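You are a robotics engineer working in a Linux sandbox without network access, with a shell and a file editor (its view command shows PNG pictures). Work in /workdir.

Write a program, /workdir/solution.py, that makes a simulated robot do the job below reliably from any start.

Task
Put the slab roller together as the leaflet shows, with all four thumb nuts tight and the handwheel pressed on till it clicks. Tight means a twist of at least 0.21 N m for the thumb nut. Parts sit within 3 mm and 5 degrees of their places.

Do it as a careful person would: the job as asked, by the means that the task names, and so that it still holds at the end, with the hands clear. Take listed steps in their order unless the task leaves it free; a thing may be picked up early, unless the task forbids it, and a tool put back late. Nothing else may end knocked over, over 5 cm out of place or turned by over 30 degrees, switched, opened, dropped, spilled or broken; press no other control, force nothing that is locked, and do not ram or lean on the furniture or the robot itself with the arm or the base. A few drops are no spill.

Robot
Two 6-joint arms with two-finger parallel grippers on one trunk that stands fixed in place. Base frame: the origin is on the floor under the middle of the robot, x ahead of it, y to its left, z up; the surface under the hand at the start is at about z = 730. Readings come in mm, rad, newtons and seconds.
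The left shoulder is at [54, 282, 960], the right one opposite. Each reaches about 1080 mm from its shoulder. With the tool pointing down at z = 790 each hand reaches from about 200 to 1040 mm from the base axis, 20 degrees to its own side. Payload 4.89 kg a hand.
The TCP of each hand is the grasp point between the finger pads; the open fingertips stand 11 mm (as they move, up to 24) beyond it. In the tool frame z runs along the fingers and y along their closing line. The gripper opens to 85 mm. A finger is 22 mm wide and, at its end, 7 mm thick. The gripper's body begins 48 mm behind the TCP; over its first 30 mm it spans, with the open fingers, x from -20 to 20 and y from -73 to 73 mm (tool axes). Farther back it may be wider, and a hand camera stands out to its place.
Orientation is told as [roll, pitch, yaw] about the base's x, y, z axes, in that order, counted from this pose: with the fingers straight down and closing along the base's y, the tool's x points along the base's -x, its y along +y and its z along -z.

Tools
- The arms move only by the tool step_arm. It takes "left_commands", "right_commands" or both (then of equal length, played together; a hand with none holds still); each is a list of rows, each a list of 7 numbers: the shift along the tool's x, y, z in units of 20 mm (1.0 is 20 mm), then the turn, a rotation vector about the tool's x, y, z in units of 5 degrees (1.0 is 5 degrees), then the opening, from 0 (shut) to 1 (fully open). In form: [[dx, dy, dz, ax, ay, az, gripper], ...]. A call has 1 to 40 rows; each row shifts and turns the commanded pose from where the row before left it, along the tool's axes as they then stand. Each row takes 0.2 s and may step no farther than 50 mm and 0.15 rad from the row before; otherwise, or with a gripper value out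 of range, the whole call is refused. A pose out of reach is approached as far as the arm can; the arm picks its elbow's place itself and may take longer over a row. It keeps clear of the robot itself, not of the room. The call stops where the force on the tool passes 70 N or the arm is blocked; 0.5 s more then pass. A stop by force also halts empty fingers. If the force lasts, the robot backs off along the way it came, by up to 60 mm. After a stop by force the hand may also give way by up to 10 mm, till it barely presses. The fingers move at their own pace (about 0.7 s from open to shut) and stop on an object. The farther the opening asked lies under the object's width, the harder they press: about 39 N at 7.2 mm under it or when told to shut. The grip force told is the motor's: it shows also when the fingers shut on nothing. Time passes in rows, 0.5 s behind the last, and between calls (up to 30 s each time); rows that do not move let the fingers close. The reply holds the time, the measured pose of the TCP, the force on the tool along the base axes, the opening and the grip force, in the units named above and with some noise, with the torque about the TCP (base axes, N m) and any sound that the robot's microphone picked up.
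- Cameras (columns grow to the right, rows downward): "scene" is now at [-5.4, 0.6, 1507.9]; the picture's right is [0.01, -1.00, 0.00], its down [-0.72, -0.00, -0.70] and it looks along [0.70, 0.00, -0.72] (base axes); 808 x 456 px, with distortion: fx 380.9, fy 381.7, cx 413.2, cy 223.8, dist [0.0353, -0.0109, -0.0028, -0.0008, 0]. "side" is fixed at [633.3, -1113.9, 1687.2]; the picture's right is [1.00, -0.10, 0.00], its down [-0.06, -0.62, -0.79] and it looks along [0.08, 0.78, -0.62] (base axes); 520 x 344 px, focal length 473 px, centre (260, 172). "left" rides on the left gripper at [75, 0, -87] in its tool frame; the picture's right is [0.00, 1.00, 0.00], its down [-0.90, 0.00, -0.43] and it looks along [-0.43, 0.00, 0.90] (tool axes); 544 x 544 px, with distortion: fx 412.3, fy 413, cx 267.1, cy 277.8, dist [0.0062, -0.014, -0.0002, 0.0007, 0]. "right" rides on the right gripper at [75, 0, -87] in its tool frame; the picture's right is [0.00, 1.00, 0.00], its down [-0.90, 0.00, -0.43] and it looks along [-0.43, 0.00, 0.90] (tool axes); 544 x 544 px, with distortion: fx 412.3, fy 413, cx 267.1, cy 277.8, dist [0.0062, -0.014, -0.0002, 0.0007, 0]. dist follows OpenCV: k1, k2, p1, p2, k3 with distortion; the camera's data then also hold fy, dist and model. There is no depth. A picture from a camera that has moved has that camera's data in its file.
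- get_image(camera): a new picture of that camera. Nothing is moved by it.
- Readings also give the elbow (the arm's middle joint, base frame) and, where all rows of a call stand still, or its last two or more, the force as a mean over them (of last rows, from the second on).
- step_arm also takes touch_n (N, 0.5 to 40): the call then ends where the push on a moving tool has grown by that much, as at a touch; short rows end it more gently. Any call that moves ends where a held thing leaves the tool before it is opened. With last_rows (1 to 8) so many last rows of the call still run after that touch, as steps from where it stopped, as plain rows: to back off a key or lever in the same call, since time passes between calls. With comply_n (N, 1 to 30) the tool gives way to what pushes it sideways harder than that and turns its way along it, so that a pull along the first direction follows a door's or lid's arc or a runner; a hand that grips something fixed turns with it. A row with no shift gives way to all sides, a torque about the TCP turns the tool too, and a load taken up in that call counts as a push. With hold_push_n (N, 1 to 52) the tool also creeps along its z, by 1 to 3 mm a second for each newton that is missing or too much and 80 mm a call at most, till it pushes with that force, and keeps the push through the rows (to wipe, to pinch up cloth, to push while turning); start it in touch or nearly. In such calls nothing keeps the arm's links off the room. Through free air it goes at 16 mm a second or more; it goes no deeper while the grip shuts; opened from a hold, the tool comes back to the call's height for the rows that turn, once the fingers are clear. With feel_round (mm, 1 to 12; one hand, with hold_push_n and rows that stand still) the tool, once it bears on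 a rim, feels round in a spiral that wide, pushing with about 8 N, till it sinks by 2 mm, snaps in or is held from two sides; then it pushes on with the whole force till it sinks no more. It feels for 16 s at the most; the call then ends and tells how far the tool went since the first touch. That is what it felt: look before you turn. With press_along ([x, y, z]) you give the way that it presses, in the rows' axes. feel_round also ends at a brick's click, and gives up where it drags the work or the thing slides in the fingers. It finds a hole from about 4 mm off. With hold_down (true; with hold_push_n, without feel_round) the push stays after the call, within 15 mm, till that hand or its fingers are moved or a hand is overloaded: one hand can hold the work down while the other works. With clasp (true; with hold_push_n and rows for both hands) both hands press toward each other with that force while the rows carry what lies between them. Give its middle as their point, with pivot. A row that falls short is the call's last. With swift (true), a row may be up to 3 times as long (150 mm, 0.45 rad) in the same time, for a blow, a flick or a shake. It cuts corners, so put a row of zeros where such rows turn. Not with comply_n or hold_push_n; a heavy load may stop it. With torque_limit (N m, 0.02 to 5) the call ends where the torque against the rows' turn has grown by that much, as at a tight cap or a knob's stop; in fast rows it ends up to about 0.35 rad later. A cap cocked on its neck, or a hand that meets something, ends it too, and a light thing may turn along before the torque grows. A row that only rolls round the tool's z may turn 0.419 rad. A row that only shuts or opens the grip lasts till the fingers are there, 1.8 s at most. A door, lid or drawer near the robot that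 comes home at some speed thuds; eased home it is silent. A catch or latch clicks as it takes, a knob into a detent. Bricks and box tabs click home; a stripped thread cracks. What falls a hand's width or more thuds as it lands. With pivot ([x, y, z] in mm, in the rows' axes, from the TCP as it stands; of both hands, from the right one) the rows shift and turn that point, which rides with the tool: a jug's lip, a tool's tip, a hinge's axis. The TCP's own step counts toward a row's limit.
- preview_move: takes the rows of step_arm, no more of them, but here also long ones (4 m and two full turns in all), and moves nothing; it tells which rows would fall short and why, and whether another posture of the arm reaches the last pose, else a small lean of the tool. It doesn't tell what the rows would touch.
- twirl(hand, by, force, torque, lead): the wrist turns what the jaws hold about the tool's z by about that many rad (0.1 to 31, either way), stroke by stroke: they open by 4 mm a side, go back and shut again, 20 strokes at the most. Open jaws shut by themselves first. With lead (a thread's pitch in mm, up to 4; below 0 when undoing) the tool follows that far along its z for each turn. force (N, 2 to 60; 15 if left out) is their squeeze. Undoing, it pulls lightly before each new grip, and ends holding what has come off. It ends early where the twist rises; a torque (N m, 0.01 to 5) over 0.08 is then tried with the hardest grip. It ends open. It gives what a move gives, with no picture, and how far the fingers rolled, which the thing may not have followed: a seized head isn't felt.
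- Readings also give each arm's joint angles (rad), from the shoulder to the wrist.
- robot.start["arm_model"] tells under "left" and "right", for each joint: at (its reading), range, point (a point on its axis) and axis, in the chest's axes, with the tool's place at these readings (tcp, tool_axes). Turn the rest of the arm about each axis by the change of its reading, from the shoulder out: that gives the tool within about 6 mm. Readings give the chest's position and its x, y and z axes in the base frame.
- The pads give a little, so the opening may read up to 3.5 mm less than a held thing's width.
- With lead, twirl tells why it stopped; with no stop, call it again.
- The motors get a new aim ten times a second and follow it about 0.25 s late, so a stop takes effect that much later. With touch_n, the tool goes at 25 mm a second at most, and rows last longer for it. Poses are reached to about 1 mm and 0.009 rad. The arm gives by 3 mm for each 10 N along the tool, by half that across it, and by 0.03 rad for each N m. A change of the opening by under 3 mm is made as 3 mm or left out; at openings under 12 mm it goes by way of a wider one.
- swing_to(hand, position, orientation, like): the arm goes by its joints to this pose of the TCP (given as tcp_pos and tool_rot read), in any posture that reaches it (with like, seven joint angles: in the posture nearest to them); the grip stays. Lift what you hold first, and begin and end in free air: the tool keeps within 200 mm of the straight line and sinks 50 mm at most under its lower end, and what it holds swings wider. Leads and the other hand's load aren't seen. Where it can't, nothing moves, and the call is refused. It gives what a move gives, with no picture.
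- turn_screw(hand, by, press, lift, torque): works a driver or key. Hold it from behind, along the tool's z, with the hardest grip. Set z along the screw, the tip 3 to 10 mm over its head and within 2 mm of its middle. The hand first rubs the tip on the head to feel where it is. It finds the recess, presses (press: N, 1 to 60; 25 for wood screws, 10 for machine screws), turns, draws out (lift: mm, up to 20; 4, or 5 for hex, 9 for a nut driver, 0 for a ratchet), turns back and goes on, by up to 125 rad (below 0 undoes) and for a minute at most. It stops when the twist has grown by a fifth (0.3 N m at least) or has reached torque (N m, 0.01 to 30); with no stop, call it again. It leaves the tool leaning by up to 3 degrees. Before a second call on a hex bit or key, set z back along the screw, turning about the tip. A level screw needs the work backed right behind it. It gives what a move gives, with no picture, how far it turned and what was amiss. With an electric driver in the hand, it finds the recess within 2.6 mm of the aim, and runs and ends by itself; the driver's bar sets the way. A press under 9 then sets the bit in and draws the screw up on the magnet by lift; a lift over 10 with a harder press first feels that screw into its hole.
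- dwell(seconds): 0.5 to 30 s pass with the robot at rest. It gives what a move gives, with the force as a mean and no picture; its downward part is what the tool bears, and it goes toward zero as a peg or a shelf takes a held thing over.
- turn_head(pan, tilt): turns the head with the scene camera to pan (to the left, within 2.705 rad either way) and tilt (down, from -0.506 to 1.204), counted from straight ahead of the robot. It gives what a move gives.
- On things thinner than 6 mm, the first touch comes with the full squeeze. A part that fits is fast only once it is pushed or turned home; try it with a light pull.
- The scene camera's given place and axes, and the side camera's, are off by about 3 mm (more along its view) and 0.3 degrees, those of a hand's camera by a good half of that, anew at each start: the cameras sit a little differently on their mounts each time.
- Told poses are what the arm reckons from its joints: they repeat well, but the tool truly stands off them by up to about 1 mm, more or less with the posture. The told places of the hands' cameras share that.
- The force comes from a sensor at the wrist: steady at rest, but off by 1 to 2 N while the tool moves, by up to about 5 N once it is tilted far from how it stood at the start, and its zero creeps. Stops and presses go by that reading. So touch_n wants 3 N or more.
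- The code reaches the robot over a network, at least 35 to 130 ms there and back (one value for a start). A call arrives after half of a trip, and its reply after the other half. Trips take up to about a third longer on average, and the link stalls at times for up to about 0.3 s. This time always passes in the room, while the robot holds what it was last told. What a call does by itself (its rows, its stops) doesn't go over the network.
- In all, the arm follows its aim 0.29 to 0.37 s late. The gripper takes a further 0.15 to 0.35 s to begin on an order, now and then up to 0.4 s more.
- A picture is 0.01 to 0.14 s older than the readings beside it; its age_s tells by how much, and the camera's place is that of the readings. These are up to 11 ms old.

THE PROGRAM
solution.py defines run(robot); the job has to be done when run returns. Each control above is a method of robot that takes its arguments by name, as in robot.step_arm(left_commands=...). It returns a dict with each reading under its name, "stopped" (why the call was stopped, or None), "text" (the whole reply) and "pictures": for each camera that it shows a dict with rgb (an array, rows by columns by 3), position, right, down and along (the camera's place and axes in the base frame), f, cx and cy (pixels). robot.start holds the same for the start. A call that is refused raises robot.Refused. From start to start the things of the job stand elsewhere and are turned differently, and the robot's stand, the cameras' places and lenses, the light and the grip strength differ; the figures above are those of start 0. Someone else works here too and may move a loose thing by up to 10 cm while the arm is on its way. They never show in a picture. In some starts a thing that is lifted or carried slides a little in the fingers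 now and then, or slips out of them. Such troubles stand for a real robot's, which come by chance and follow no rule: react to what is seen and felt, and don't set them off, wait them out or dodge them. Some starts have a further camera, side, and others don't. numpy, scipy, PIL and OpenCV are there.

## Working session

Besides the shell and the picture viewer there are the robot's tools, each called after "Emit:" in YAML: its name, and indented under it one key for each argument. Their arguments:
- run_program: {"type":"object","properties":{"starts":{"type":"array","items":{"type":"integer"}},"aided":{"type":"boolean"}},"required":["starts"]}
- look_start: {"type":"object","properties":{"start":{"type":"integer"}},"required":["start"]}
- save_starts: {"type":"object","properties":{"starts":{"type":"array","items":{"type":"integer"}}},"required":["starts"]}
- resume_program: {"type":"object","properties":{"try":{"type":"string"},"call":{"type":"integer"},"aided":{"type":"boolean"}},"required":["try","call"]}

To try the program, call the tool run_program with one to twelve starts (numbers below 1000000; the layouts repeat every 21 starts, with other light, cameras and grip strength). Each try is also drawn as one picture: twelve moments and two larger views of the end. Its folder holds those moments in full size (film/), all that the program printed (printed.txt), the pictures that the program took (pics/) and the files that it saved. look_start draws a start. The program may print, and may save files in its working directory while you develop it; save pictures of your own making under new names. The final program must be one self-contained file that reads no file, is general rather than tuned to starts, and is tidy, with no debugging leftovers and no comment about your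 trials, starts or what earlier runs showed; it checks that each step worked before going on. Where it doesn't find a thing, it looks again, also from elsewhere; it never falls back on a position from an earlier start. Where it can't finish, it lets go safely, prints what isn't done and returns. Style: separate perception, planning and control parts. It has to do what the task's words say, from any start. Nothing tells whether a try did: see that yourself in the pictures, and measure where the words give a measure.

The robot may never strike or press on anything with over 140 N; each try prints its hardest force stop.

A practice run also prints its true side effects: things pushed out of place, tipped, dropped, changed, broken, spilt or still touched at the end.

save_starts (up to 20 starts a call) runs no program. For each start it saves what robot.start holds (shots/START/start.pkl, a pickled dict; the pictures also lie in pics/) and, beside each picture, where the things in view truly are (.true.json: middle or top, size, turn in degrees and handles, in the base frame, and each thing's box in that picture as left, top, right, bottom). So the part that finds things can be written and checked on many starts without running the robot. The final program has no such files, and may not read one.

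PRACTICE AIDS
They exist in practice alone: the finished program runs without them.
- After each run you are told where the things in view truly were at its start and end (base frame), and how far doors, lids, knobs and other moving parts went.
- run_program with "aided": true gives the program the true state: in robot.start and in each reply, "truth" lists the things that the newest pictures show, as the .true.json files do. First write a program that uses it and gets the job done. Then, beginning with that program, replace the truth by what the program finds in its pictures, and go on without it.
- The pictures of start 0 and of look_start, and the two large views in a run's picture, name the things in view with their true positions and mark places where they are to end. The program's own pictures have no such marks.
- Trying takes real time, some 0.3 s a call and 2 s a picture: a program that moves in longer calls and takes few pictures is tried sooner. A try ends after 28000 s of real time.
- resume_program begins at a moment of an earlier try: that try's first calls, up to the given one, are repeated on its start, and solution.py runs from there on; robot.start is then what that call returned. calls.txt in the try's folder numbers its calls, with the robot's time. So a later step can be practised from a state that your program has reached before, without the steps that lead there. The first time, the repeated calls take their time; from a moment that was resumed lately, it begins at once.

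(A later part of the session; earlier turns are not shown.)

```bash
cd /workdir; cat src/f_control.py src/g_job.py; cat dev/wrap.py build.py dev/lg.sh dev/sol.py dev/x_wheel.py
```

```text
# =====================================================================================
# Control.
# =====================================================================================

FAST, GENTLE, SLOW = 45.0, 16.0, 5.0


class Trouble(Exception):
    """A step did not work out."""


class Arm:
    """One arm.  It keeps track of the commanded pose, since the rows count from there."""

    def __init__(self, robot, side):
        self.robot, self.side, self.sign = robot, side, 1 if side == "left" else -1
        self.kinematics = Kinematics(robot.start, side)
        self.lens, self.bias = Lens(), np.zeros(3)
        self.read(robot.start)
        self.aim, self.grip = self.tcp, min(self.opening, FULL_OPENING)
        self.parked, self.part, self.held = False, None, None  # held is the part's pose in the tool's frame

    def read(self, reply):
        self.reply, self.stopped = reply, reply["stopped"]
        self.told = pose(reply[f"{self.side}_tcp_pos"],
                         Rotation.from_euler("xyz", reply[f"{self.side}_tool_rot"]).as_matrix() @ TOOL_DOWN)
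        self.force, self.torque = vec(*reply[f"{self.side}_wrist_force"]), vec(*reply[f"{self.side}_torque"])
        self.opening, self.joints = reply[f"{self.side}_opening"], vec(*reply[f"{self.side}_joint angles"])

    @property
    def tcp(self):
        return shifted(self.told, self.bias)

    def heard(self, sound):
        return any(line.startswith("heard") and sound in line for line in self.reply["text"].splitlines())

    def look(self):
        view = View(self.robot.get_image(camera=self.side)["pictures"][self.side], self.lens, self.opening)
        change = view.tool[:3, 3] - self.tcp[:3, 3]
        self.bias, self.aim = self.bias + change, shifted(self.aim, change)
        return view

    def play(self, poses, **options):
        """Step through the poses, one row each; tells whether all rows ran."""
        for first in range(0, len(poses), 40):
            ahead = poses[first:first + 40]
            steps = [inverse(A) @ B for A, B in zip([self.aim] + ahead, ahead)]
            rows = [[*(step[:3, 3] / 20).tolist(), *(turn_of(step[:3, :3]) / (5 * DEGREE)).tolist(),
                     float(self.grip / FULL_OPENING)] for step in steps]
            self.read(self.robot.step_arm(**{f"{self.side}_commands": rows}, **options))
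            if "comply_n" in options or (self.stopped and "row's line" not in self.stopped):
                self.aim = self.tcp
            elif "hold_push_n" in options:
                self.aim = pose(self.tcp[:3, 3], ahead[-1][:3, :3])
            elif self.stopped:
                self.aim = nearest_on([self.aim] + ahead, self.tcp[:3, 3])
            elif np.linalg.norm(self.force) > 9:
                self.aim = ahead[-1]
            else:
                distance, angle = gap(self.tcp, ahead[-1])
                self.aim = nudged(ahead[-1], offset_from(self.tcp, ahead[-1]) * (1 if distance > 4 or angle > 0.03 else 0.3))
            note_call(self, ahead[-1], options)
            if self.stopped:
                return False
        return True

    def move(self, *goals, speed=FAST, **options):
        poses = []
        for goal in goals:
            poses += between(poses[-1] if poses else self.aim, goal, speed)
        return self.play(poses, **options)

    def push(self, by, speed=SLOW, **options):
        return self.move(shifted(self.aim, by), speed=speed, **options)

    def settle(self, goal, within=0.5):
        """Go to a pose nearby, and make up for what the joints leave over."""
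        self.move(goal, speed=GENTLE)
        for _ in range(4):
            error = offset_from(goal, self.tcp)
            if self.stopped or (np.linalg.norm(error[:3] * (1, 1, 0.4)) < within and np.linalg.norm(error[3:]) < 0.008):
                break
            self.play([nudged(self.aim, 0.75 * error)])
        return not self.stopped

    def jaws(self, opening):
        self.grip = float(np.clip(opening, 0, FULL_OPENING))
        return self.play([self.aim])

    def command(self, name, **arguments):
        self.read(getattr(self.robot, name)(hand=self.side, **arguments))
        self.aim = self.tcp
        note_call(self, self.aim, arguments)


PARK = vec(380, 540, 1080)
SURVEY = (((-10, 290, -14), 0, 480), ((40, 0, 0), -90, 430), ((0, 300, -14), 50, 430))
IN_HAND = vec(3, 0.4, 2, 0.6 * DEGREE, 3 * DEGREE, 0.6 * DEGREE)
LOOK_BACK = 68.0


class Job:
    """The steps of the leaflet, each with its checks."""

    def __init__(self, robot):
        self.robot, self.world, self.scene_lens = robot, None, Lens()
        self.arms = [Arm(robot, side) for side in ("left", "right")]

    # ---- Getting about ----------------------------------------------------------------

    def travel(self, arm, goal):
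        """Move through free air; the other arm first gets out of the way."""
        for other in self.arms:
            if other is not arm:
                self.park(other)
        arm.parked = False
        self.follow_route(arm, goal)

    def follow_route(self, arm, goal):
        load = None if arm.part is None else (arm.part.kind.shape, arm.held)
        route = plan_route(Room(self.world, arm.part), arm, arm.aim, goal, arm.opening, load, FAST)
        if route is None:
            raise Trouble("there is no clear way")
        if not arm.play(route):
            raise Trouble(f"a move was stopped: {arm.stopped}")

    def park(self, arm):
        if not arm.parked:
            self.follow_route(arm, tool_pose(PARK * (1, arm.sign, 1)))
            arm.parked = True

    # ---- Looking ----------------------------------------------------------------------

    def overview(self):
        return View(self.robot.get_image(camera="scene")["pictures"]["scene"], self.scene_lens)

    def look_at(self, arm, points, wanted, *without, unlike=()):
        T = plan_look(Room(self.world, *without), arm, points, wanted, arm.opening, unlike)
        if T is None:
            return None
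        self.travel(arm, T)
        return arm.look()

    def look_around(self, arm, sights):
        views = []
        for target, yaw, distance in sights:
            target = apply(self.world.base, vec(*target) * (1, arm.sign, 1))
            views.append(self.look_at(arm, target[None], look_pose(target, arm.sign * yaw * DEGREE, distance)))
        return [view for view in views if view is not None]

    def survey(self):
        """Find the base, learn how the cameras sit, and find the parts."""
        for arm in self.arms:
            above = shifted(arm.aim, Z * max(0, PARK[2] - arm.aim[2, 3]))
            arm.grip, arm.parked = FULL_OPENING, True
            arm.move(above, tool_pose(PARK * (1, arm.sign, 1)))
        scene = self.overview()
        scene.learn_cast()
        rough = find_base([scene])
        if rough is None:
            raise Trouble("the base is not to be seen")
        self.world = World(rough, find_board(scene, [scene], rough, []), None)
        views, bases = [], []
        for arm in self.arms:
            own = self.look_around(arm, SURVEY)
            own[0].learn_cast()
            bases.append(calibrate(own, find_base(own), [])[0])
            views += own
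        base = pose(np.mean(bases, 0)[:3, 3], turn(Z * heading(np.mean(bases, 0)[:3, 0])))
        for lens, seen in zip([arm.lens for arm in self.arms] + [self.scene_lens], bases + [rough]):
            lens.offset = (base - seen)[:3, 3]
        board = find_board(scene, views, base, [(BASE_SHAPE, base)])
        self.world = World(base, board, find_leaflet(scene, base, board))
        self.world.find_all(views)
        self.world.add_stands()
        note("survey", base[:3, 3], [part.kind.name for part in self.world.parts if part.T is None])

    def search_near(self, place):
        """Look again around a place where things are not as they were thought to be."""
        arm = min(self.arms, key=lambda arm: np.linalg.norm(arm.kinematics.shoulder - place) + 150 * arm.parked)
        target, views = vec(*place[:2], self.world.ground(place)), []
        for yaw in (0, -70 * arm.sign):
            views.append(self.look_at(arm, target[None] + Z * 15, look_pose(target, yaw * DEGREE, 360)))
        views = [view for view in views if view is not None]
        self.world.review(views)
        self.world.find_all(views, place)

    def search_everywhere(self, attempt):
        sights = [((x + 90 * (attempt % 2), y, z), yaw + 40 * attempt, distance) for (x, y, z), yaw, distance in SURVEY]
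        views = [view for arm in self.arms for view in self.look_around(arm, sights)]
        self.world.review(views)
        self.world.find_all(views)

    # ---- Taking and laying down -------------------------------------------------------

    def take(self, plan):
        arm, part, kind, world = plan.arm, plan.part, plan.part.kind, self.world
        arm.grip = plan.take.opening
        view = self.look_at(arm, apply(part.T, probes(kind)[0]), plan.take.tool @ pose(-Z * LOOK_BACK), part)
        others = world.things(part)
        score, T = world.examine(world.stencil([view], kind, others), kind, part.T, others)
        note("close look", kind.name, round(score, 2), offset_from(kind.nearest(T, part.T), part.T))
        if score < LIKELY or gap(T, part.T)[0] > 15:
            place, part.T = part.T[:3, 3], None
            raise Trouble(f"the {kind.name} is not where it was", place)
        part.T = kind.nearest(T, part.T)
        stance = plan_take(Room(world, part), arm, plan.grip, take_options(arm, part, plan.grip), np.inf)
        if stance is None:
            raise Trouble(f"the {kind.name} cannot be taken that way")
        arm.grip = stance.opening
        self.travel(arm, stance.tool @ pose(-Z * 35))
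        arm.settle(stance.tool @ pose(-Z * 35), 1.0)
        if not arm.push(stance.tool[:3, 3] - arm.tcp[:3, 3], touch_n=6):
            arm.push(-arm.tcp[:3, 2] * 40, GENTLE)
            raise Trouble(f"the fingers met something at the {kind.name}", part.T[:3, 3])
        held = inverse(arm.tcp) @ kind.nearest(part.T, arm.tcp @ inverse(plan.grip.G))
        arm.jaws(0)
        if not -4 < arm.opening - plan.grip.width < 2:
            arm.jaws(stance.opening)
            arm.push(-arm.tcp[:3, 2] * 40, GENTLE)
            raise Trouble(f"the fingers missed the {kind.name}", part.T[:3, 3])
        arm.part, arm.held = part, inverse(plan.grip.G)
        arm.held[[0, 2], 3] = held[[0, 2], 3]
        arm.push(Z * 25, 8.0)
        self.check_hold(arm, plan)

    def check_hold(self, arm, plan):
        if not -4 < arm.opening - plan.grip.width < 2:
            arm.part.T, arm.part = None, None
            raise Trouble(f"the {plan.part.kind.name} has left the fingers", arm.tcp[:3, 3])

    def sight_held(self, arm, view):
        kind = arm.part.kind
        T, share = fit_pose([view], kind.shape, view.tool @ arm.held, self.world.things(arm.part), IN_HAND,
                            (14, 8, 4, 2), view.tool[:3, :3])
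        note("in hand", round(share, 2), offset_from(inverse(view.tool) @ T, arm.held) * (1, 1, 1, 57, 57, 57))
        if share > 0.4:
            arm.held = inverse(view.tool) @ T

    def sight_base(self, arm, view):
        """The base's pose as this arm meets it here."""
        world = self.world
        others = world.things(arm.part)[1:] + ([] if arm.part is None else [(arm.part.kind.shape, view.tool @ arm.held)])
        T, share = fit_pose([view], BASE_SHAPE, world.base, others, vec(1, 1, 0.4, 1e-4, 1e-4, 0.2 * DEGREE), (8, 4, 2))
        note("base", round(share, 2), offset_from(T, world.base) * (1, 1, 1, 57, 57, 57))
        return T if share > 0.4 else world.base

    def let_go(self, arm, opening):
        arm.jaws(opening)
        arm.part.T, arm.part = arm.tcp @ arm.held, None
        arm.push(-arm.tcp[:3, 2] * LOOK_BACK, GENTLE)

    def lay_down(self, plan):
        arm, part = plan.arm, plan.part
        self.travel(arm, shifted(plan.put.tool, Z * 20))
        arm.push(-Z * 21, touch_n=4)
        self.let_go(arm, plan.put.opening)

    # ---- Fitting ----------------------------------------------------------------------

    def mount(self, plan):
        arm, part, kind, world = plan.arm, plan.part, plan.part.kind, self.world
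        way, short = way_in(world, kind), plan.put.short
        self.travel(arm, shifted(plan.put.tool, -way * (kind.entry + 12 - short)))
        self.check_hold(arm, plan)
        view = arm.look()
        self.sight_held(arm, view)
        seat = self.sight_base(arm, view) @ plan.seat
        goal = kind.nearest(seat, arm.tcp @ arm.held) @ inverse(arm.held)
        arm.settle(shifted(goal, -way * (kind.entry + 3)))

        def to_go():
            return (goal - arm.tcp)[:3, 3] @ way

        if kind is NUT:
            self.screw_on(arm, goal)
        else:
            for attempt in range(4):
                arm.push(way * (to_go() - short + (0 if short else 1.5)), touch_n=6, comply_n=3)
                note("to go", round(to_go(), 1), "aside", (arm.tcp - goal)[:3, 3])
                if to_go() < short + 2.0:
                    break
                arm.play([arm.aim] * 2, hold_push_n=10, feel_round=4, press_along=(way @ arm.tcp[:3, :3]).tolist())
        self.let_go(arm, plan.put.opening)
        view = arm.look()
        T, share = fit_pose([view], kind.shape, kind.nearest(seat, part.T), world.things(part), ANYHOW / 4)
        note("seated", round(share, 2), offset_from(T, kind.nearest(seat, T)) * (1, 1, 1, 57, 57, 57))
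        part.T, part.seat = world.base @ plan.seat, plan.seat

    def screw_on(self, arm, goal):
        arm.push(-Z * 20, touch_n=5)
        note("to go", (arm.tcp - goal)[:3, 3])
        for _ in range(4):
            arm.command("twirl", by=31.0, force=20, torque=0.3, lead=1.25)
            note(arm.reply["text"], (arm.tcp - goal)[:3, 3])
            if "twist" in arm.reply["text"]:
                break

    def fit(self, kind, seat):
        world, rests = self.world, 0
        for attempt in range(6):
            try:
                parts = [part for part in world.of(kind) if part.T is not None and part.seat is None]
                if not parts:
                    self.search_everywhere(attempt)
                    continue
                plan = plan_seating(world, self.arms, parts, seat)
                if plan is None or (plan.cost > 7 and not rests):
                    plan = plan_resting(world, self.arms, parts, seat) or plan
                if plan is None:
                    raise Trouble(f"no hand can take the {kind.name}", parts[0].T[:3, 3])
                note_plan(plan)
                self.take(plan)
                if plan.seat is not None:
                    return self.mount(plan)
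                self.lay_down(plan)
                rests += 1
            except Trouble as trouble:
                note("TROUBLE", trouble)
                if len(trouble.args) > 1:
                    self.search_near(trouble.args[1])
        raise Trouble(f"the {kind.name} could not be fitted")

    def assemble(self):
        for kind in STEPS:
            for seat in kind.seats:
                if not any(part.seat is not None and gap(part.seat, seat)[0] < 1 for part in self.world.of(kind)):
                    self.fit(kind, seat)
                    note_state(self)
        for arm in self.arms:
            self.park(arm)


def run(robot):
    job = Job(robot)
    try:
        job.survey()
        note_state(job)
        job.assemble()
    except Trouble as trouble:
        print("Not done:", trouble.args[0])


# ---------------- dev wrapper ----------------
import pickle, base64, time, traceback, zlib
np.set_printoptions(precision=2, suppress=True, linewidth=220)
_LOG = open('log.txt', 'w'); _N = [0]; _T0 = time.time()
def note(*a): print(f'   ', *a, file=_LOG, flush=True)
def note_call(arm, goal, options):
    r = arm.reply; heard = [l for l in r['text'].splitlines() if l.startswith('heard') or 'tool went' in l]
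    print(f"#{_N[0]} {r['t']:.1f} {arm.side[0]} {arm.tcp[:3,3].round(1)} e{(arm.tcp-goal)[:3,3].round(1)} r{(offset_from(arm.tcp,goal)[3:]*57.3).round(1)} F{arm.force} M{arm.torque} o{arm.opening}/{arm.grip:.0f}",
          {k: v for k, v in options.items() if k != 'press_along'} or '', (arm.stopped or '')[:150], *heard, file=_LOG, flush=True)
def note_plan(P):
    g = P.grip
    print(f'PLAN {P.part.kind.name} {"seat" if P.seat is not None else "REST"} {P.arm.side} c{P.cost:.1f} g{g.cost:.1f} w{g.width} take {P.take.cost:.1f} l{lean_of(P.take.tool)/DEGREE:.0f} o{P.take.opening-g.width:.0f} put {P.put.cost:.1f} l{lean_of(P.put.tool)/DEGREE:.0f} s{P.put.short} from {P.part.T[:3,3].round()} real {time.time()-_T0:.0f} cpu {time.process_time():.0f}', file=_LOG, flush=True)
_SHAPES = {'base': BASE_SHAPE, 'leaflet': LEAFLET_SHAPE, **{k.name: k.stand for k in STEPS if k.stand is not None}}
_START = {}
def state_of(job):
    w = job.world; names = {id(v): k for k, v in _SHAPES.items()}
    return dict(start=_START, n=_N[0], base=w.base, board=w.board, fixtures=[(names[id(s)], T) for s, T in w.fixtures],
                parts=[{k: v for k, v in vars(p).items() if k != 'kind'} for p in w.parts], scene=vars(job.scene_lens),
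                arms=[dict(lens=vars(a.lens), bias=a.bias, parked=a.parked, grip=a.grip, aim=a.aim) for a in job.arms])
def note_state(job):
    pickle.dump(state_of(job), open(f'state{_N[0]:04d}.pkl', 'wb')); print('STATE', _N[0], file=_LOG, flush=True)
def restore(job, s):
    w = job.world = World(s['base'], s['board'], None); w.fixtures = [(_SHAPES[k], T) for k, T in s['fixtures']]
    for p, d in zip(w.parts, s['parts']): vars(p).update(d)
    vars(job.scene_lens).update(s['scene'])
    for a, d in zip(job.arms, s['arms']):
        vars(a.lens).update(d['lens']); a.bias, a.parked, a.grip, a.aim = d['bias'], d['parked'], d['grip'], d['aim']
class _Proxy:
    def __init__(s, robot): s._r = robot; s.start = robot.start; s.Refused = robot.Refused
    def __getattr__(s, name):
        f = getattr(s._r, name)
        def call(**k):
            _N[0] += 1; return f(**k)
        return call
_look = Arm.look
def _saving_look(arm):
    v = _look(arm); print(f'#{_N[0]} look {arm.side} bias {arm.bias}', file=_LOG, flush=True)
    if _JOB[0].world is not None:
        pickle.dump(dict(side=arm.side, opening=v.opening, told=v.told, state=state_of(_JOB[0]), held=arm.held, part=None if arm.part is None else _JOB[0].world.parts.index(arm.part)), open(f'look{_N[0]:04d}.pkl', 'wb'))
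    return v
Arm.look = _saving_look
_JOB = [None]; _init = Job.__init__
def _job_init(self, robot): _init(self, robot); _JOB[0] = self
Job.__init__ = _job_init
_run = run
def run(robot):
    p = _Proxy(robot)
    try:
        if RESUME:
            s = pickle.loads(zlib.decompress(base64.b64decode(RESUME))); p.start = {**s['start'], **{k: v for k, v in robot.start.items() if k not in s['start']}}
            _START.update(s['start']); _N[0] = s['n']
            def resumed(self): restore(self, s)
            Job.survey = resumed
        else:
            _START.update({k: robot.start[k] for k in ('arm_model', 'chest position', 'chest axes')})
        _run(p)
    except Exception:
        traceback.print_exc(); traceback.print_exc(file=_LOG)
    print('calls', _N[0], 'real %.0f cpu %.0f' % (time.time() - _T0, time.process_time()), file=_LOG, flush=True)
"""build.py [dev [state.pkl] [extra.py]] | final"""
import sys, glob, re, base64, zlib
src = ''.join(open(f).read() for f in sorted(glob.glob('/workdir/src/[a-y]_*.py')))
if sys.argv[1] == 'final':
    src = ''.join(l for l in src.splitlines(True) if not re.match(r'\s*note(_\w+)?\(', l))
else:
    st = [a for a in sys.argv[2:] if a.endswith('.pkl')]
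    src += '\nRESUME = %r\n' % (base64.b64encode(zlib.compress(open(st[0], 'rb').read())).decode() if st else None)
    src += open('/workdir/dev/wrap.py').read()
    for a in sys.argv[2:]:
        if a.endswith('.py'): src += '\n' + open(a).read()
compile(src, 'solution.py', 'exec'); open('/workdir/solution.py', 'w').write(src); print(len(src.splitlines()), 'lines')
#!/bin/bash
# lg.sh RUN FROM TO : compact log lines between two call numbers
awk -v a=$2 -v b=$3 '/^#/{n=substr($1,2)+0} n>=a && n<=b' /workdir/runs/$1/log.txt | sed 's/stopped in row/ROW/; s/the force on the tool changed by as much as was asked.*/touch/; s/; the commanded pose is now the measured one//; s/e\[0. 0. 0.\] r\[0. 0. 0.\] //; s/  */ /g; s/\[ /[/g' | cut -c1-${4:-230}
import glob as _g, sys, json, pickle, time, os
for _f in sorted(_g.glob('/workdir/src/[a-y]_*.py')): exec(compile(open(_f).read(),_f,'exec'))
import glob
VERB=[0]
def note(*a):
    if VERB[0]: print(*a)
from cam0 import load
np.set_printoptions(precision=2,suppress=True,linewidth=200)
KINDS={k.name:k for k in STEPS}
def truth(i):
    seen={}
    for f in sorted(glob.glob(f'/workdir/shots/{i}/pics/*.true.json')):
        for t in json.load(open(f))['things']: seen[(t['name'],tuple(t['centre']))]=t
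    out=[]
    for (n,c),t in seen.items():
        c=vec(*c); R=np.eye(3)
        if 'block' in n or 'cap' in n or 'guard' in n: R=turn(Z*math.radians(t['yaw']+90))
        if 'cap' in n: c[2]=762
        if 'gap' in n: c[2]=767.5
        if 'driven' in n: c[1]+=20.5
        if 'nut' in n: R=turn(Y*math.radians(t['tilt']))
        out.append((KINDS[n],pose(c,R),t))
    b=[T for n,T,t in out if n is PLAIN][0][:3,3]+(149,259.7,-8)
    return out,b
def draw(view,things,others=(),s=1.0,col=(0,255,0),im=None):
    im=cv2.resize(view.rgb,None,fx=s,fy=s,interpolation=cv2.INTER_CUBIC) if im is None else im
    for sh,T in things:
        P=apply(T,sh.edges(apply(inverse(T),view.T[:3,3]))[0]); ok=view.sees(P,[(sh,T)]+list(others))
        for u in view.project(P[ok])[0]: cv2.circle(im,tuple(((u+0.5)*s-0.5).round().astype(int)),1 if s>1.2 else 0,col,-1)
    return im
def sheet(ims,cols,out='/tmp/m.png'):
    h=max(i.shape[0] for i in ims); w=max(i.shape[1] for i in ims); W=np.zeros((h*((len(ims)+cols-1)//cols),w*cols,3),np.uint8)
    for k,i in enumerate(ims): W[(k//cols)*h:(k//cols)*h+i.shape[0],(k%cols)*w:(k%cols)*w+i.shape[1]]=i
    cv2.imwrite(out,W[...,::-1])
def note_call(*a): pass
def note_plan(*a): pass
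def note_state(*a): pass
_SHAPES = {'base': BASE_SHAPE, 'leaflet': LEAFLET_SHAPE, **{k.name: k.stand for k in STEPS if k.stand is not None}}
def world_from(s):
    w = World(s['base'], s['board'], None); w.fixtures = [(_SHAPES[k], T) for k, T in s['fixtures']]
    for p, d in zip(w.parts, s['parts']): vars(p).update(d)
    return w
def recall(run, n):
    """The view, world and record of look number n of a run."""
    d = pickle.load(open(f'/workdir/runs/{run}/look{n:04d}.pkl', 'rb')); lens = Lens(); vars(lens).update(d['state']['arms'][d['side'] == 'right']['lens'])
    fs = [f for f in glob.glob(f'/workdir/runs/{run}/pics/*_{d["side"]}.json') if np.abs(np.array(json.load(open(f))['position']) - d['told'][:3, 3]).max() < 0.06]
    return View(load(sorted(fs)[0].replace('.json', '.png')), lens, d['opening']), world_from(d['state']), d
def mount(self, plan):
    arm, part, kind, world = plan.arm, plan.part, plan.part.kind, self.world
    way, short = way_in(world, kind), plan.put.short
    self.travel(arm, shifted(plan.put.tool, -way * (kind.entry + 12 - short)))
    view = arm.look(); self.sight_held(arm, view)
    seat = self.sight_base(arm, view) @ plan.seat
    goal = kind.nearest(seat, arm.tcp @ arm.held) @ inverse(arm.held)
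    arm.settle(shifted(goal, -way * (kind.entry + 3)))
    def tg(): return (goal - arm.tcp)[:3, 3] @ way
    def say(): note((arm.tcp - goal)[:3, 3], arm.reply['text'].split('head pan')[-1].replace('\n', '|')[23:], [k for k in arm.reply if not k.startswith(('left', 'right', 'chest', 'head', 't', 'pic', 'stop'))])
    for i in range(3):
        arm.push(way * (tg() + 2), touch_n=8); say()
        if tg() < 8: break
    if tg() > 8: arm.play([arm.aim] * 2, hold_push_n=8, feel_round=4, press_along=(way @ arm.tcp[:3, :3]).tolist()); say()
    if tg() > 8: return
    n = 0
    for i in range(14):
        arm.push(way * 1.5); say(); n += 1.5
        if arm.heard('click') or -arm.force @ way > 28: break
    self.sight_base(arm, arm.look())
    arm.push(-way * n); say()
    for i in range(4):
        arm.push(-way * 1.5); say()
        if arm.force @ way > 5: break
    arm.push(way * 1.5 * (i + 1)); say()
    self.let_go(arm, plan.put.opening); self.sight_base(arm, arm.look())
    part.T, part.seat = seat, plan.seat
    arm.jaws(0)
    T = tool_pose((0, 0, 0), heading(way) + math.pi, -30 * DEGREE)
    hub = apply(seat, vec(0, -6, 0)); tip = apply(T, vec(-11, 0, fingertip(0))); tip2 = apply(T, vec(11, 0, fingertip(0)))
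    tip = max((tip, tip2), key=lambda p: p @ way); note(T[:3, 2], tip)
    T = shifted(T, hub - tip)
    self.travel(arm, shifted(T, -way * 25)); arm.look()
    arm.push(way * 30, touch_n=5); goal = T; say()
    for i in range(14):
        arm.push(way * 1.5); say()
        if arm.heard('click') or -arm.force @ way > 28: break
    arm.push(-way * 30); arm.grip = 85
Job.mount = mount
def assemble(self):
    self.fit(WHEEL, WHEEL.seats[0])
    arm = self.arms[1]; arm.grip = 85; tg = apply(self.world.base, vec(0, -125, 100))
    for yaw, lean in ((0, 0), (90, 20)):
        self.look_at(arm, tg[None], look_pose(tg, yaw * DEGREE, 220, lean * DEGREE))
Job.assemble = assemble
```

```bash
cd /workdir; ls runs/008_start1 | head -50; cat dev/t_plan.py; cat dev/t_find.py; dev/lg.sh 008_start1 0 60 200
```

```text
calls.txt
film
film.png
log.txt
look0005.pkl
look0007.pkl
look0009.pkl
look0012.pkl
look0014.pkl
look0016.pkl
look0018.pkl
look0025.pkl
look0031.pkl
look0033.pkl
look0044.pkl
look0051.pkl
look0059.pkl
look0061.pkl
look0068.pkl
look0073.pkl
look0075.pkl
look0082.pkl
look0093.pkl
look0096.pkl
look0103.pkl
look0108.pkl
look0111.pkl
look0119.pkl
look0124.pkl
look0127.pkl
look0134.pkl
look0140.pkl
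look0142.pkl
look0149.pkl
look0155.pkl
look0158.pkl
look0166.pkl
look0175.pkl
look0177.pkl
look0184.pkl
look0195.pkl
look0197.pkl
look0208.pkl
look0215.pkl
look0224.pkl
look0226.pkl
look0237.pkl
look0244.pkl
look0254.pkl
look0257.pkl
from sol import *
class FakeArm:
    def __init__(s,start,side):
        s.side=side; s.kinematics=Kinematics(start,side); s.parked=False; s.tcp=tool_pose((380,540 if side=='left' else -540,1080))
def world_of(i):
    tr,b=truth(i); s=pickle.load(open(f'/workdir/shots/{i}/start.pkl','rb')); B=pose(b); bd=np.array([[-194.5,-427],[154,451.3]])
    v=View(s['pictures']['scene'],Lens()); v.learn_cast(); v.lens.offset=b-find_base([v])[:3,3]
    W=World(B,bd,find_leaflet(v,B,bd))
    for k,T,t in tr:
        if k is NUT and t['tilt']: T=pose(T[:3,3],turn(Y*math.radians(t['tilt'])))
        [p for p in W.of(k) if p.T is None][0].T=T
    W.of(WHEEL)[0].T=pose(b+(86.5,-366,41)); W.of(NUT)[3].T=pose(b+(10,-330+200,0)*0+(200,-330,-18)) if 0 else pose(b+(240,-350,-18))
    W.add_stands()
    return W,[FakeArm(s,'left'),FakeArm(s,'right')]
if __name__=='__main__':
  for i in map(int,sys.argv[1:]):
    W,arms=world_of(i); print('start',i,W.base[:2,3].round()); t00=time.time()
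    for kind in STEPS:
        for seat in kind.seats:
            for n in range(4):
                t0=time.time(); parts=[p for p in W.of(kind) if p.seat is None]
                P=plan_seating(W,arms,parts,seat)
                if P is None or P.cost>7: P=plan_resting(W,arms,parts,seat) or P
                if P is None: print('  NO PLAN',kind.name,seat[:3,3]); parts[0].seat=seat; parts[0].T=W.base@seat; break
                g=P.grip; room=Room(W,P.part); hover=shifted(P.put.tool,-way_in(W,kind)*((kind.entry+12-P.put.short) if P.seat is not None else 20))
                R=plan_route(room,P.arm,shifted(P.take.tool,Z*25),hover,g.width,(kind.shape,inverse(g.G)),40)
                if os.environ.get('V') or P.cost>3.5 or P.seat is None or R is None:
                  print(f'  {kind.name[:9]:9} {"seat" if P.seat is not None else "REST"} {P.arm.side[0]} c{P.cost:.1f} g{g.cost:.1f} take {P.take.cost:.1f} l{lean_of(P.take.tool)/DEGREE:.0f} o{P.take.opening-g.width:.0f} put {P.put.cost:.1f} l{lean_of(P.put.tool)/DEGREE:.0f} s{P.put.short} from {(P.part.T[:2,3]-W.base[:2,3]).round()} to {((P.put.tool@inverse(g.G))[:2,3]-W.base[:2,3]).round()} route {R and (len(R),round(max(T[2,3] for T in R)))} {time.time()-t0:.1f}s')
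                P.part.T=shifted(P.put.tool,-Z*P.put.short)@inverse(g.G); P.part.seat=P.seat; P.arm.tcp=P.put.tool
                if P.seat is not None: break
    print('  total %.0f s'%(time.time()-t00))
from sol import *
def survey(run):
    fs=sorted(glob.glob(f'/workdir/runs/{run}/pics/*.png')); L={k:Lens() for k in('scene','left','right')}; V={k:[] for k in L}
    for f in fs:
        k=f[:-4].split('_')[-1]
        if k in L and not os.path.basename(f).startswith('000'): V[k].append(View(load(f),L[k],None if k=='scene' else 85.))
    for k in V: V[k][0].learn_cast()
    Bs=[]
    for k in('left','right'):
        B=find_base(V[k]); B,sh=calibrate(V[k],B,[]); Bs.append(B)
    B=pose((Bs[0][:3,3]+Bs[1][:3,3])/2,turn(Z*heading(Bs[0][:3,0]+Bs[1][:3,0])))
    for k,b in zip(('left','right'),Bs): L[k].offset=B[:3,3]-b[:3,3]
    sc=V['scene'][0]; L['scene'].offset=B[:3,3]-find_base([sc])[:3,3]
    hv=V['left']+V['right']; bd=find_board(sc,hv,B,[(BASE_SHAPE,B)])
    return World(B,bd,find_leaflet(sc,B,bd)),hv,sc,Bs
if __name__=='__main__':
  VERB[0]=int(os.environ.get('V',0)); ims=[]
  for run in sys.argv[1:]:
    t0=time.time(); W,hv,sc,Bs=survey(run); tr,b=truth(int(run.split('start')[1])%21); t1=time.time()
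    W.find_all(hv)
    print(run,[(B[:3,3]-b).round(2) for B in Bs],[np.degrees(turn_of(B[:3,:3])).round(2) for B in Bs],W.board.ravel(),'%.1f %.1f'%(t1-t0,time.time()-t1))
    o=[]
    for p in W.parts:
        if p.T is None: o.append(p.kind.name+' MISSING'); continue
        c=[(np.linalg.norm(T[:3,3]-p.T[:3,3]),T) for k,T,t in tr if k is p.kind]
        if not c or min(x[0] for x in c)>15: o.append(f'{p.kind.name[:5]} at {(p.T[:3,3]-b).round()} axis {p.T[:3,p.kind.spin or 0]}'); continue
        d,T=min(c,key=lambda x:x[0]); o.append(f'{p.kind.name[:3]} {d:.1f}/{np.degrees(gap(p.kind.nearest(p.T,T),T)[1]):.1f}')
    print('  ',' | '.join(o))
    ims+=[draw(v,W.things(),W.things()) for v in hv]
  sheet(ims[:6],3)
#1 2.1 l [379.5 539.2 1079.4] e[-0.5 -0.8 -0.6] r[-0.2 -0.2 -0. ] F[0.1 0.3 0. ] M[-0.02 -0.02 0. ] o85.2/85 
#2 5.1 r [379. -539.9 1080.4] e[-1. 0.1 0.4] r[0.2 -0.1 0.1] F[0.2 0.4 -0.2] M[-0.04 0.04 -0.01] o85.2/85 
#4 7.7 l [519.1 351.7 1088.7] e[-0.1 0. -0.3] r[0.1 0.1 -0. ] F[-0.1 0.4 -0.1] M[-0.06 0.01 -0.01] o85.2/85 
#5 look left bias [-0.88 0.8 0.13]
#6 10.8 l [699.4 171.8 1057.9] e[-0.6 0.1 -0.7] r[0.1 0.2 -0.3] F[0.4 -0.6 0.4] M[0.06 0.06 -0.02] o85.2/85 
#7 look left bias [0. 1.12 -0.08]
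#8 15.1 l [590. 277.9 1043.8] e[-0.1 0.6 -0.1] r[0.2 0. 0.3] F[-0.3 -0.4 -0.5] M[0.05 -0.05 0. ] o85.2/85 
#9 look left bias [-1.28 0.14 0.45]
#10 18.5 l [379.5 539.5 1080.4] e[-0.5 -0.5 0.4] r[-0.1 -0.1 -0.1] F[0.8 -1.2 -1.1] M[0.16 0.11 -0.03] o85.2/85 
#11 21.7 r [517.2 -229.4 1090.1] e[-0.3 -1.1 -0.3] r[-0. -0. -0.] F[0.1 -0.3 -0.4] M[0.05 0.01 -0.01] o85.2/85 
#12 look right bias [0.4 -0.34 -0.3 ]
#13 24.8 r [700.4 -49.2 1057.6] e[0.4 -0.7 -1. ] r[-0.4 0.1 -0.2] F[0.6 0.6 0.4] M[-0.09 0.08 0. ] o85.2/85 
#14 look right bias [0.38 -0.09 -0.21]
#15 29.9 r [589. -154.5 1044.3] e[0.7 -0.5 -1. ] r[0.2 -0.2 0.1] F[0.3 0.6 -0.4] M[-0.07 0.04 0. ] o85.2/85 
#16 look right bias [0.13 -0.19 0.14]
 find gap block 0.88 1.54 [2.89 210.33 10.99]
 find gap block 0.94 1.5 [-168.38 -26.17 10.93]
 find bearing cap 0.82 1.44 [-194.01 231.49 6.28]
 find bearing cap 0.76 1.54 [24.72 266.24 5.69]
 find handwheel 0.81 1.26 [86.66 -365.99 40.97]
 find handwheel 0.32 0.53 [126.29 -366.53 40.65]
 find handwheel 0.45 0.7 [90.18 -354.58 37.59]
 find driven roller 0.84 1.39 [-73.4 -259.95 8.29]
 find guard bar 0.95 1.43 [-8.15 -267.99 -7.52]
 find plain roller 0.67 1.35 [-148.49 -260.23 7.95]
 find feed roller 0.92 1.42 [-82.04 374.18 -0.26]
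 find feed roller 0.92 1.38 [-19.72 374.01 -1.04]
 find feed roller 0.9 1.3 [42.92 374.63 -2.37]
 find feed roller 0.92 1.47 [-144.03 373.43 -0.16]
 find lower bearing block 0.8 1.47 [24.89 160.21 1.26]
 find lower bearing block 0.69 1.52 [-140.21 145.25 1.22]
 find thumb nut 0.74 1.35 [165.78 -269.46 -14.97]
 find thumb nut 0.71 1.42 [165.44 -177.61 -14.81]
 find thumb nut 0.61 1.52 [201.87 -84.7 -17.83]
 find thumb nut 0.68 1.53 [114.85 -312.47 -5.31]
 survey [657.62 63.08 755.95] []
STATE 16
PLAN lower bearing block seat right c3.2 g0.5 w22.0 take 0.0 l0 o14 put 1.9 l0 s22 from [518. 209. 757.] real 51 cpu 9
#17 40.9 r [518.1 207.8 851. ] e[0.8 -0.6 -0.6] r[-0.1 -0.1 -0.1] F[0.3 0.4 -0.4] M[-0.06 0.03 0. ] o36.0/36 
#18 look right bias [-0.11 -0.11 -0.67]
 close look lower bearing block 1.44 [0.01 -0.5 0.11 -0. 0. 0. ]
#19 43.0 r [518. 208. 818.3] e[0.3 0. -0.4] r[0.1 -0. 0.2] F[0.2 0. 0.9] M[0. 0.01 0. ] o36.0/36 
#20 43.9 r [518. 208. 818.3] e[0.3 0. -0.4] r[0.1 -0. 0.2] F[-0.1 0.1 0.8] M[0. -0.03 0.01] o36.0/36 
#21 46.1 r [518.3 208.3 783.8] e[0.9 0.3 -0.1] r[0.2 -0. 0.1] F[-0.4 -0.3 -0.2] M[0.04 -0.05 0.01] o36.0/36 {'touch_n': 6} 
#22 47.4 r [518.4 208.4 783.8] e[0.7 0.3 -0.1] r[0.1 -0. -0.4] F[0.3 0.1 0.7] M[0.01 0.01 0.01] o22.0/0 
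#23 48.9 r [517.9 208. 808.4] e[-0. -0.2 -0.5] r[0. -0. -0.3] F[0.1 -0.2 -1.3] M[0.04 0.01 -0.01] o22.0/0 
#24 52.1 r [658.3 -28.9 949.9] e[0.8 0. 0.5] r[-0.3 0.1 -0.1] F[-0.4 0.3 -0.1] M[-0.04 -0.05 0.02] o22.0/0 
#25 look right bias [-0.49 0.08 -0.39]
 in hand 0.74 [-0.39 0.02 0.02 0.03 0.11 -0.16]
 base 0.9 [-0.2 -0.18 0.35 -0. -0. 0.12]
#26 53.2 r [657.6 -28.4 940.3] e[-0. 0.7 -0.6] r[-0.3 0.3 -0.1] F[-1. -1. -1.3] M[0.15 -0.14 0.01] o22.0/0 
#27 54.1 r [657.7 -29.5 941.3] e[0.1 -0.1 0.2] r[0.1 -0. -0.1] F[-0.1 -0.5 -0.9] M[0.06 -0.01 0.01] o22.0/0 
#28 59.9 r [658.3 -29. 821.3] e[0.6 0.5 0.6] r[0.1 -0. -0.1] F[-0.8 -0.3 -0.5] M[0.05 -0.12 0. ] o22.0/0 {'touch_n': 6, 'comply_n': 3} 
 to go 22.4 aside [0.68 0.12 22.43]
#29 61.0 r [658.3 -29. 821.5] e[0. 0. 0.2] r[0. -0. 0.5] F[-0.5 -0.1 0.5] M[0.02 -0.08 0. ] o30.4/30 
#30 62.7 r [658. -29.1 888.8] e[0. 0.2 -0.6] r[0. -0. 0.3] F[0. -0.2 0. ] M[0.04 0.01 -0.01] o30.4/30 
#31 look right bias [-0.22 -0.01 -0.21]
 seated 0.77 [0.92 0.01 -1.95 0.18 -0.82 -0.5 ]
STATE 31
PLAN lower bearing block REST right c5.0 g1.6 w22.0 take 1.0 l0 o9 put 1.5 l0 s0 from [683. 223. 757.] real 119 cpu 33
#32 88.6 r [660.7 223.4 851. ] e[-0.2 0.6 -0.7] r[-0.2 0.2 -0.2] F[-0.5 0.1 0.4] M[0. -0.09 0.01] o30.4/31 
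#33 look right bias [-0.06 -0.29 -0.54]
 close look lower bearing block 1.49 [0.2 -0.1 0.03 0. -0. 0. ]
#34 90.4 r [661.1 222.3 818.1] e[0.2 -0.4 -0.6] r[-0.1 -0.1 0.2] F[-0.3 0.3 0.6] M[-0.05 -0.06 0.01] o30.4/31 
#35 91.3 r [661.2 222.4 818.5] e[0.3 -0.3 -0.2] r[-0.1 -0.3 0.2] F[-0.4 0.3 0.9] M[-0.05 -0.06 0. ] o30.4/31 
#36 93.4 r [660.7 223.6 783.4] e[0. 0.4 -0.5] r[-0.1 -0.2 0.1] F[-0.7 -0.3 -0.5] M[0.05 -0.09 0.01] o30.4/31 {'touch_n': 6} 
#37 94.7 r [660.6 223.6 783.5] e[-0.1 0.3 -0.2] r[-0.1 -0.1 0. ] F[-0.6 -0.4 0.2] M[0.06 -0.05 0.02] o22.0/0 
#38 96.4 r [660.2 223.6 808.2] e[-0.5 0.2 -0.5] r[-0. 0. 0.1] F[-0.3 0.6 -1.6] M[-0.08 -0.02 -0.02] o22.0/0 
#39 98.8 r [525.5 276.9 804.7] e[0.1 0.9 0.3] r[0.1 0.4 -0.4] F[-0.6 0.5 -0.3] M[-0.08 -0.07 0.02] o22.0/0 
#40 100.5 r [525.5 276.8 784. ] e[0.1 0.5 0.5] r[0.1 0.1 -0.3] F[-0.1 0.1 0.7] M[-0.01 -0.06 0.01] o22.0/0 {'touch_n': 4} 
#41 101.8 r [525.5 276.8 783.9] e[0. 0.4 0.2] r[0. 0.2 -0.2] F[0.1 0. 0.3] M[0.02 0.01 0.01] o30.4/30 
#42 103.6 r [525.5 276.5 852.2] e[-0.4 0. 0.5] r[0.1 0. -0.1] F[-0.5 -0.2 -0.5] M[0.02 -0.09 -0.02] o30.4/30 
PLAN lower bearing block seat right c3.1 g0.0 w22.0 take 0.0 l0 o14 put 2.3 l0 s27 from [545. 288. 758.] real 163 cpu 35
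#43 106.8 r [545. 287.3 845.7] e[-0.1 -0.4 -0.3] r[-0. 0. -0.] F[-1. -0.3 0.3] M[0.03 -0.15 0. ] o36.3/36 
#44 look right bias [-0.23 -0.16 -0.32]
 close look lower bearing block 1.51 [-0.16 0.01 0.14 0. -0. -0. ]
#45 108.0 r [545.1 287.7 813.9] e[0.5 0.1 0.8] r[-0.1 0.2 0.1] F[-0.2 0.8 1. ] M[-0.12 -0.05 -0.01] o36.3/36 
#46 108.9 r [545.2 287.7 813.8] e[0.6 0.1 0.7] r[-0.1 0.2 0.1] F[-0.1 0.8 0.5] M[-0.12 -0.04 0.01] o36.3/36 
#47 111.2 r [544. 287.8 777.1] e[-0.1 0.2 -0.5] r[-0.1 0.1 0. ] F[-0.3 0.5 0. ] M[-0.06 -0.06 0.02] o36.3/36 {'touch_n': 6} 
#48 112.7 r [544. 287.8 777.2] e[-0.1 0.1 -0.3] r[-0. 0.1 0. ] F[-0.6 -0.3 4.1] M[-0.23 0.32 0.02] o22.0/0 
#49 114.2 r [543.9 287.9 801.8] e[-0.2 0.2 -0.6] r[-0. 0.1 0. ] F[0. -0.2 -0.9] M[0.02 -0.01 -0.01] o22.0/0 
#50 116.8 r [656.8 154.1 943.6] e[-1. -0.9 0.2] r[-0. -0.2 -0. ] F[0. -0.7 -0.7] M[0.11 -0.01 0. ] o22.0/0 
#51 look right bias [-0.2 -0.05 -0.41]
 in hand 0.73 [-0.34 0.03 0.17 0.05 -0.1 0.04]
 base 0.71 [0.16 -0.31 0.58 0. -0. 0.15]
#52 118.0 r [656.1 154.5 934.7] e[-0.8 -0.2 0.6] r[-0.1 -0.5 -0.1] F[-0.8 0.4 -0.5] M[-0.06 -0.13 0.01] o22.0/0 
#53 118.9 r [657.3 154.3 933.4] e[-0. -0.4 -0.5] r[-0.2 -0.1 -0.2] F[0.1 0.2 -0.3] M[-0.02 0.02 0. ] o22.0/0 
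#54 119.9 r [657.3 154.4 934.4] e[0.3 -0.5 0.1] r[0.4 -0. 0.3] F[0.2 0. -0.8] M[0.01 0.01 0.01] o22.0/0 
#55 120.8 r [656.5 154.5 933.8] e[-0.3 -0.4 -0.3] r[0. 0.1 0. ] F[0.3 -0.2 -0.7] M[0.04 0.03 0. ] o22.0/0 
#56 126.2 r [656.5 154.7 818.6] e[-0.2 -0.1 -0.7] r[0.1 0.1 0. ] F[0. -0.4 -0.7] M[0.06 -0.04 0.01] o22.0/0 {'touch_n': 6, 'comply_n': 3} 
 to go 26.5 aside [-0.43 0.03 26.47]
#57 127.5 r [656.5 154.7 818.9] e[0. 0. 0.3] r[0. 0. 0.] F[-0.2 -0.1 0.2] M[0. -0.03 0. ] o30.4/30 
#58 129.2 r [656.3 155. 887. ] e[-0.5 0.3 0.3] r[0. 0. 0.] F[0.2 0. -0.7] M[0. 0.01 -0.01] o30.4/30 
#59 look right bias [-0.19 -0.05 -0.5 ]
 seated 0.69 [-0.65 0.85 -1.27 0.82 -0.22 -0.36]
STATE 59
PLAN plain roller seat right c1.2 g0.0 w45.0 take 0.6 l4 o14 put 0.1 l0 s0 from [509. -197. 764.] real 206 cpu 36
#60 134.2 r [514.6 -197. 840.3] e[0.1 0.3 0.5] r[0.1 -0. -0.1] F[0.1 -0.1 1.2] M[0.02 -0.01 0.01] o59.2/59 
```

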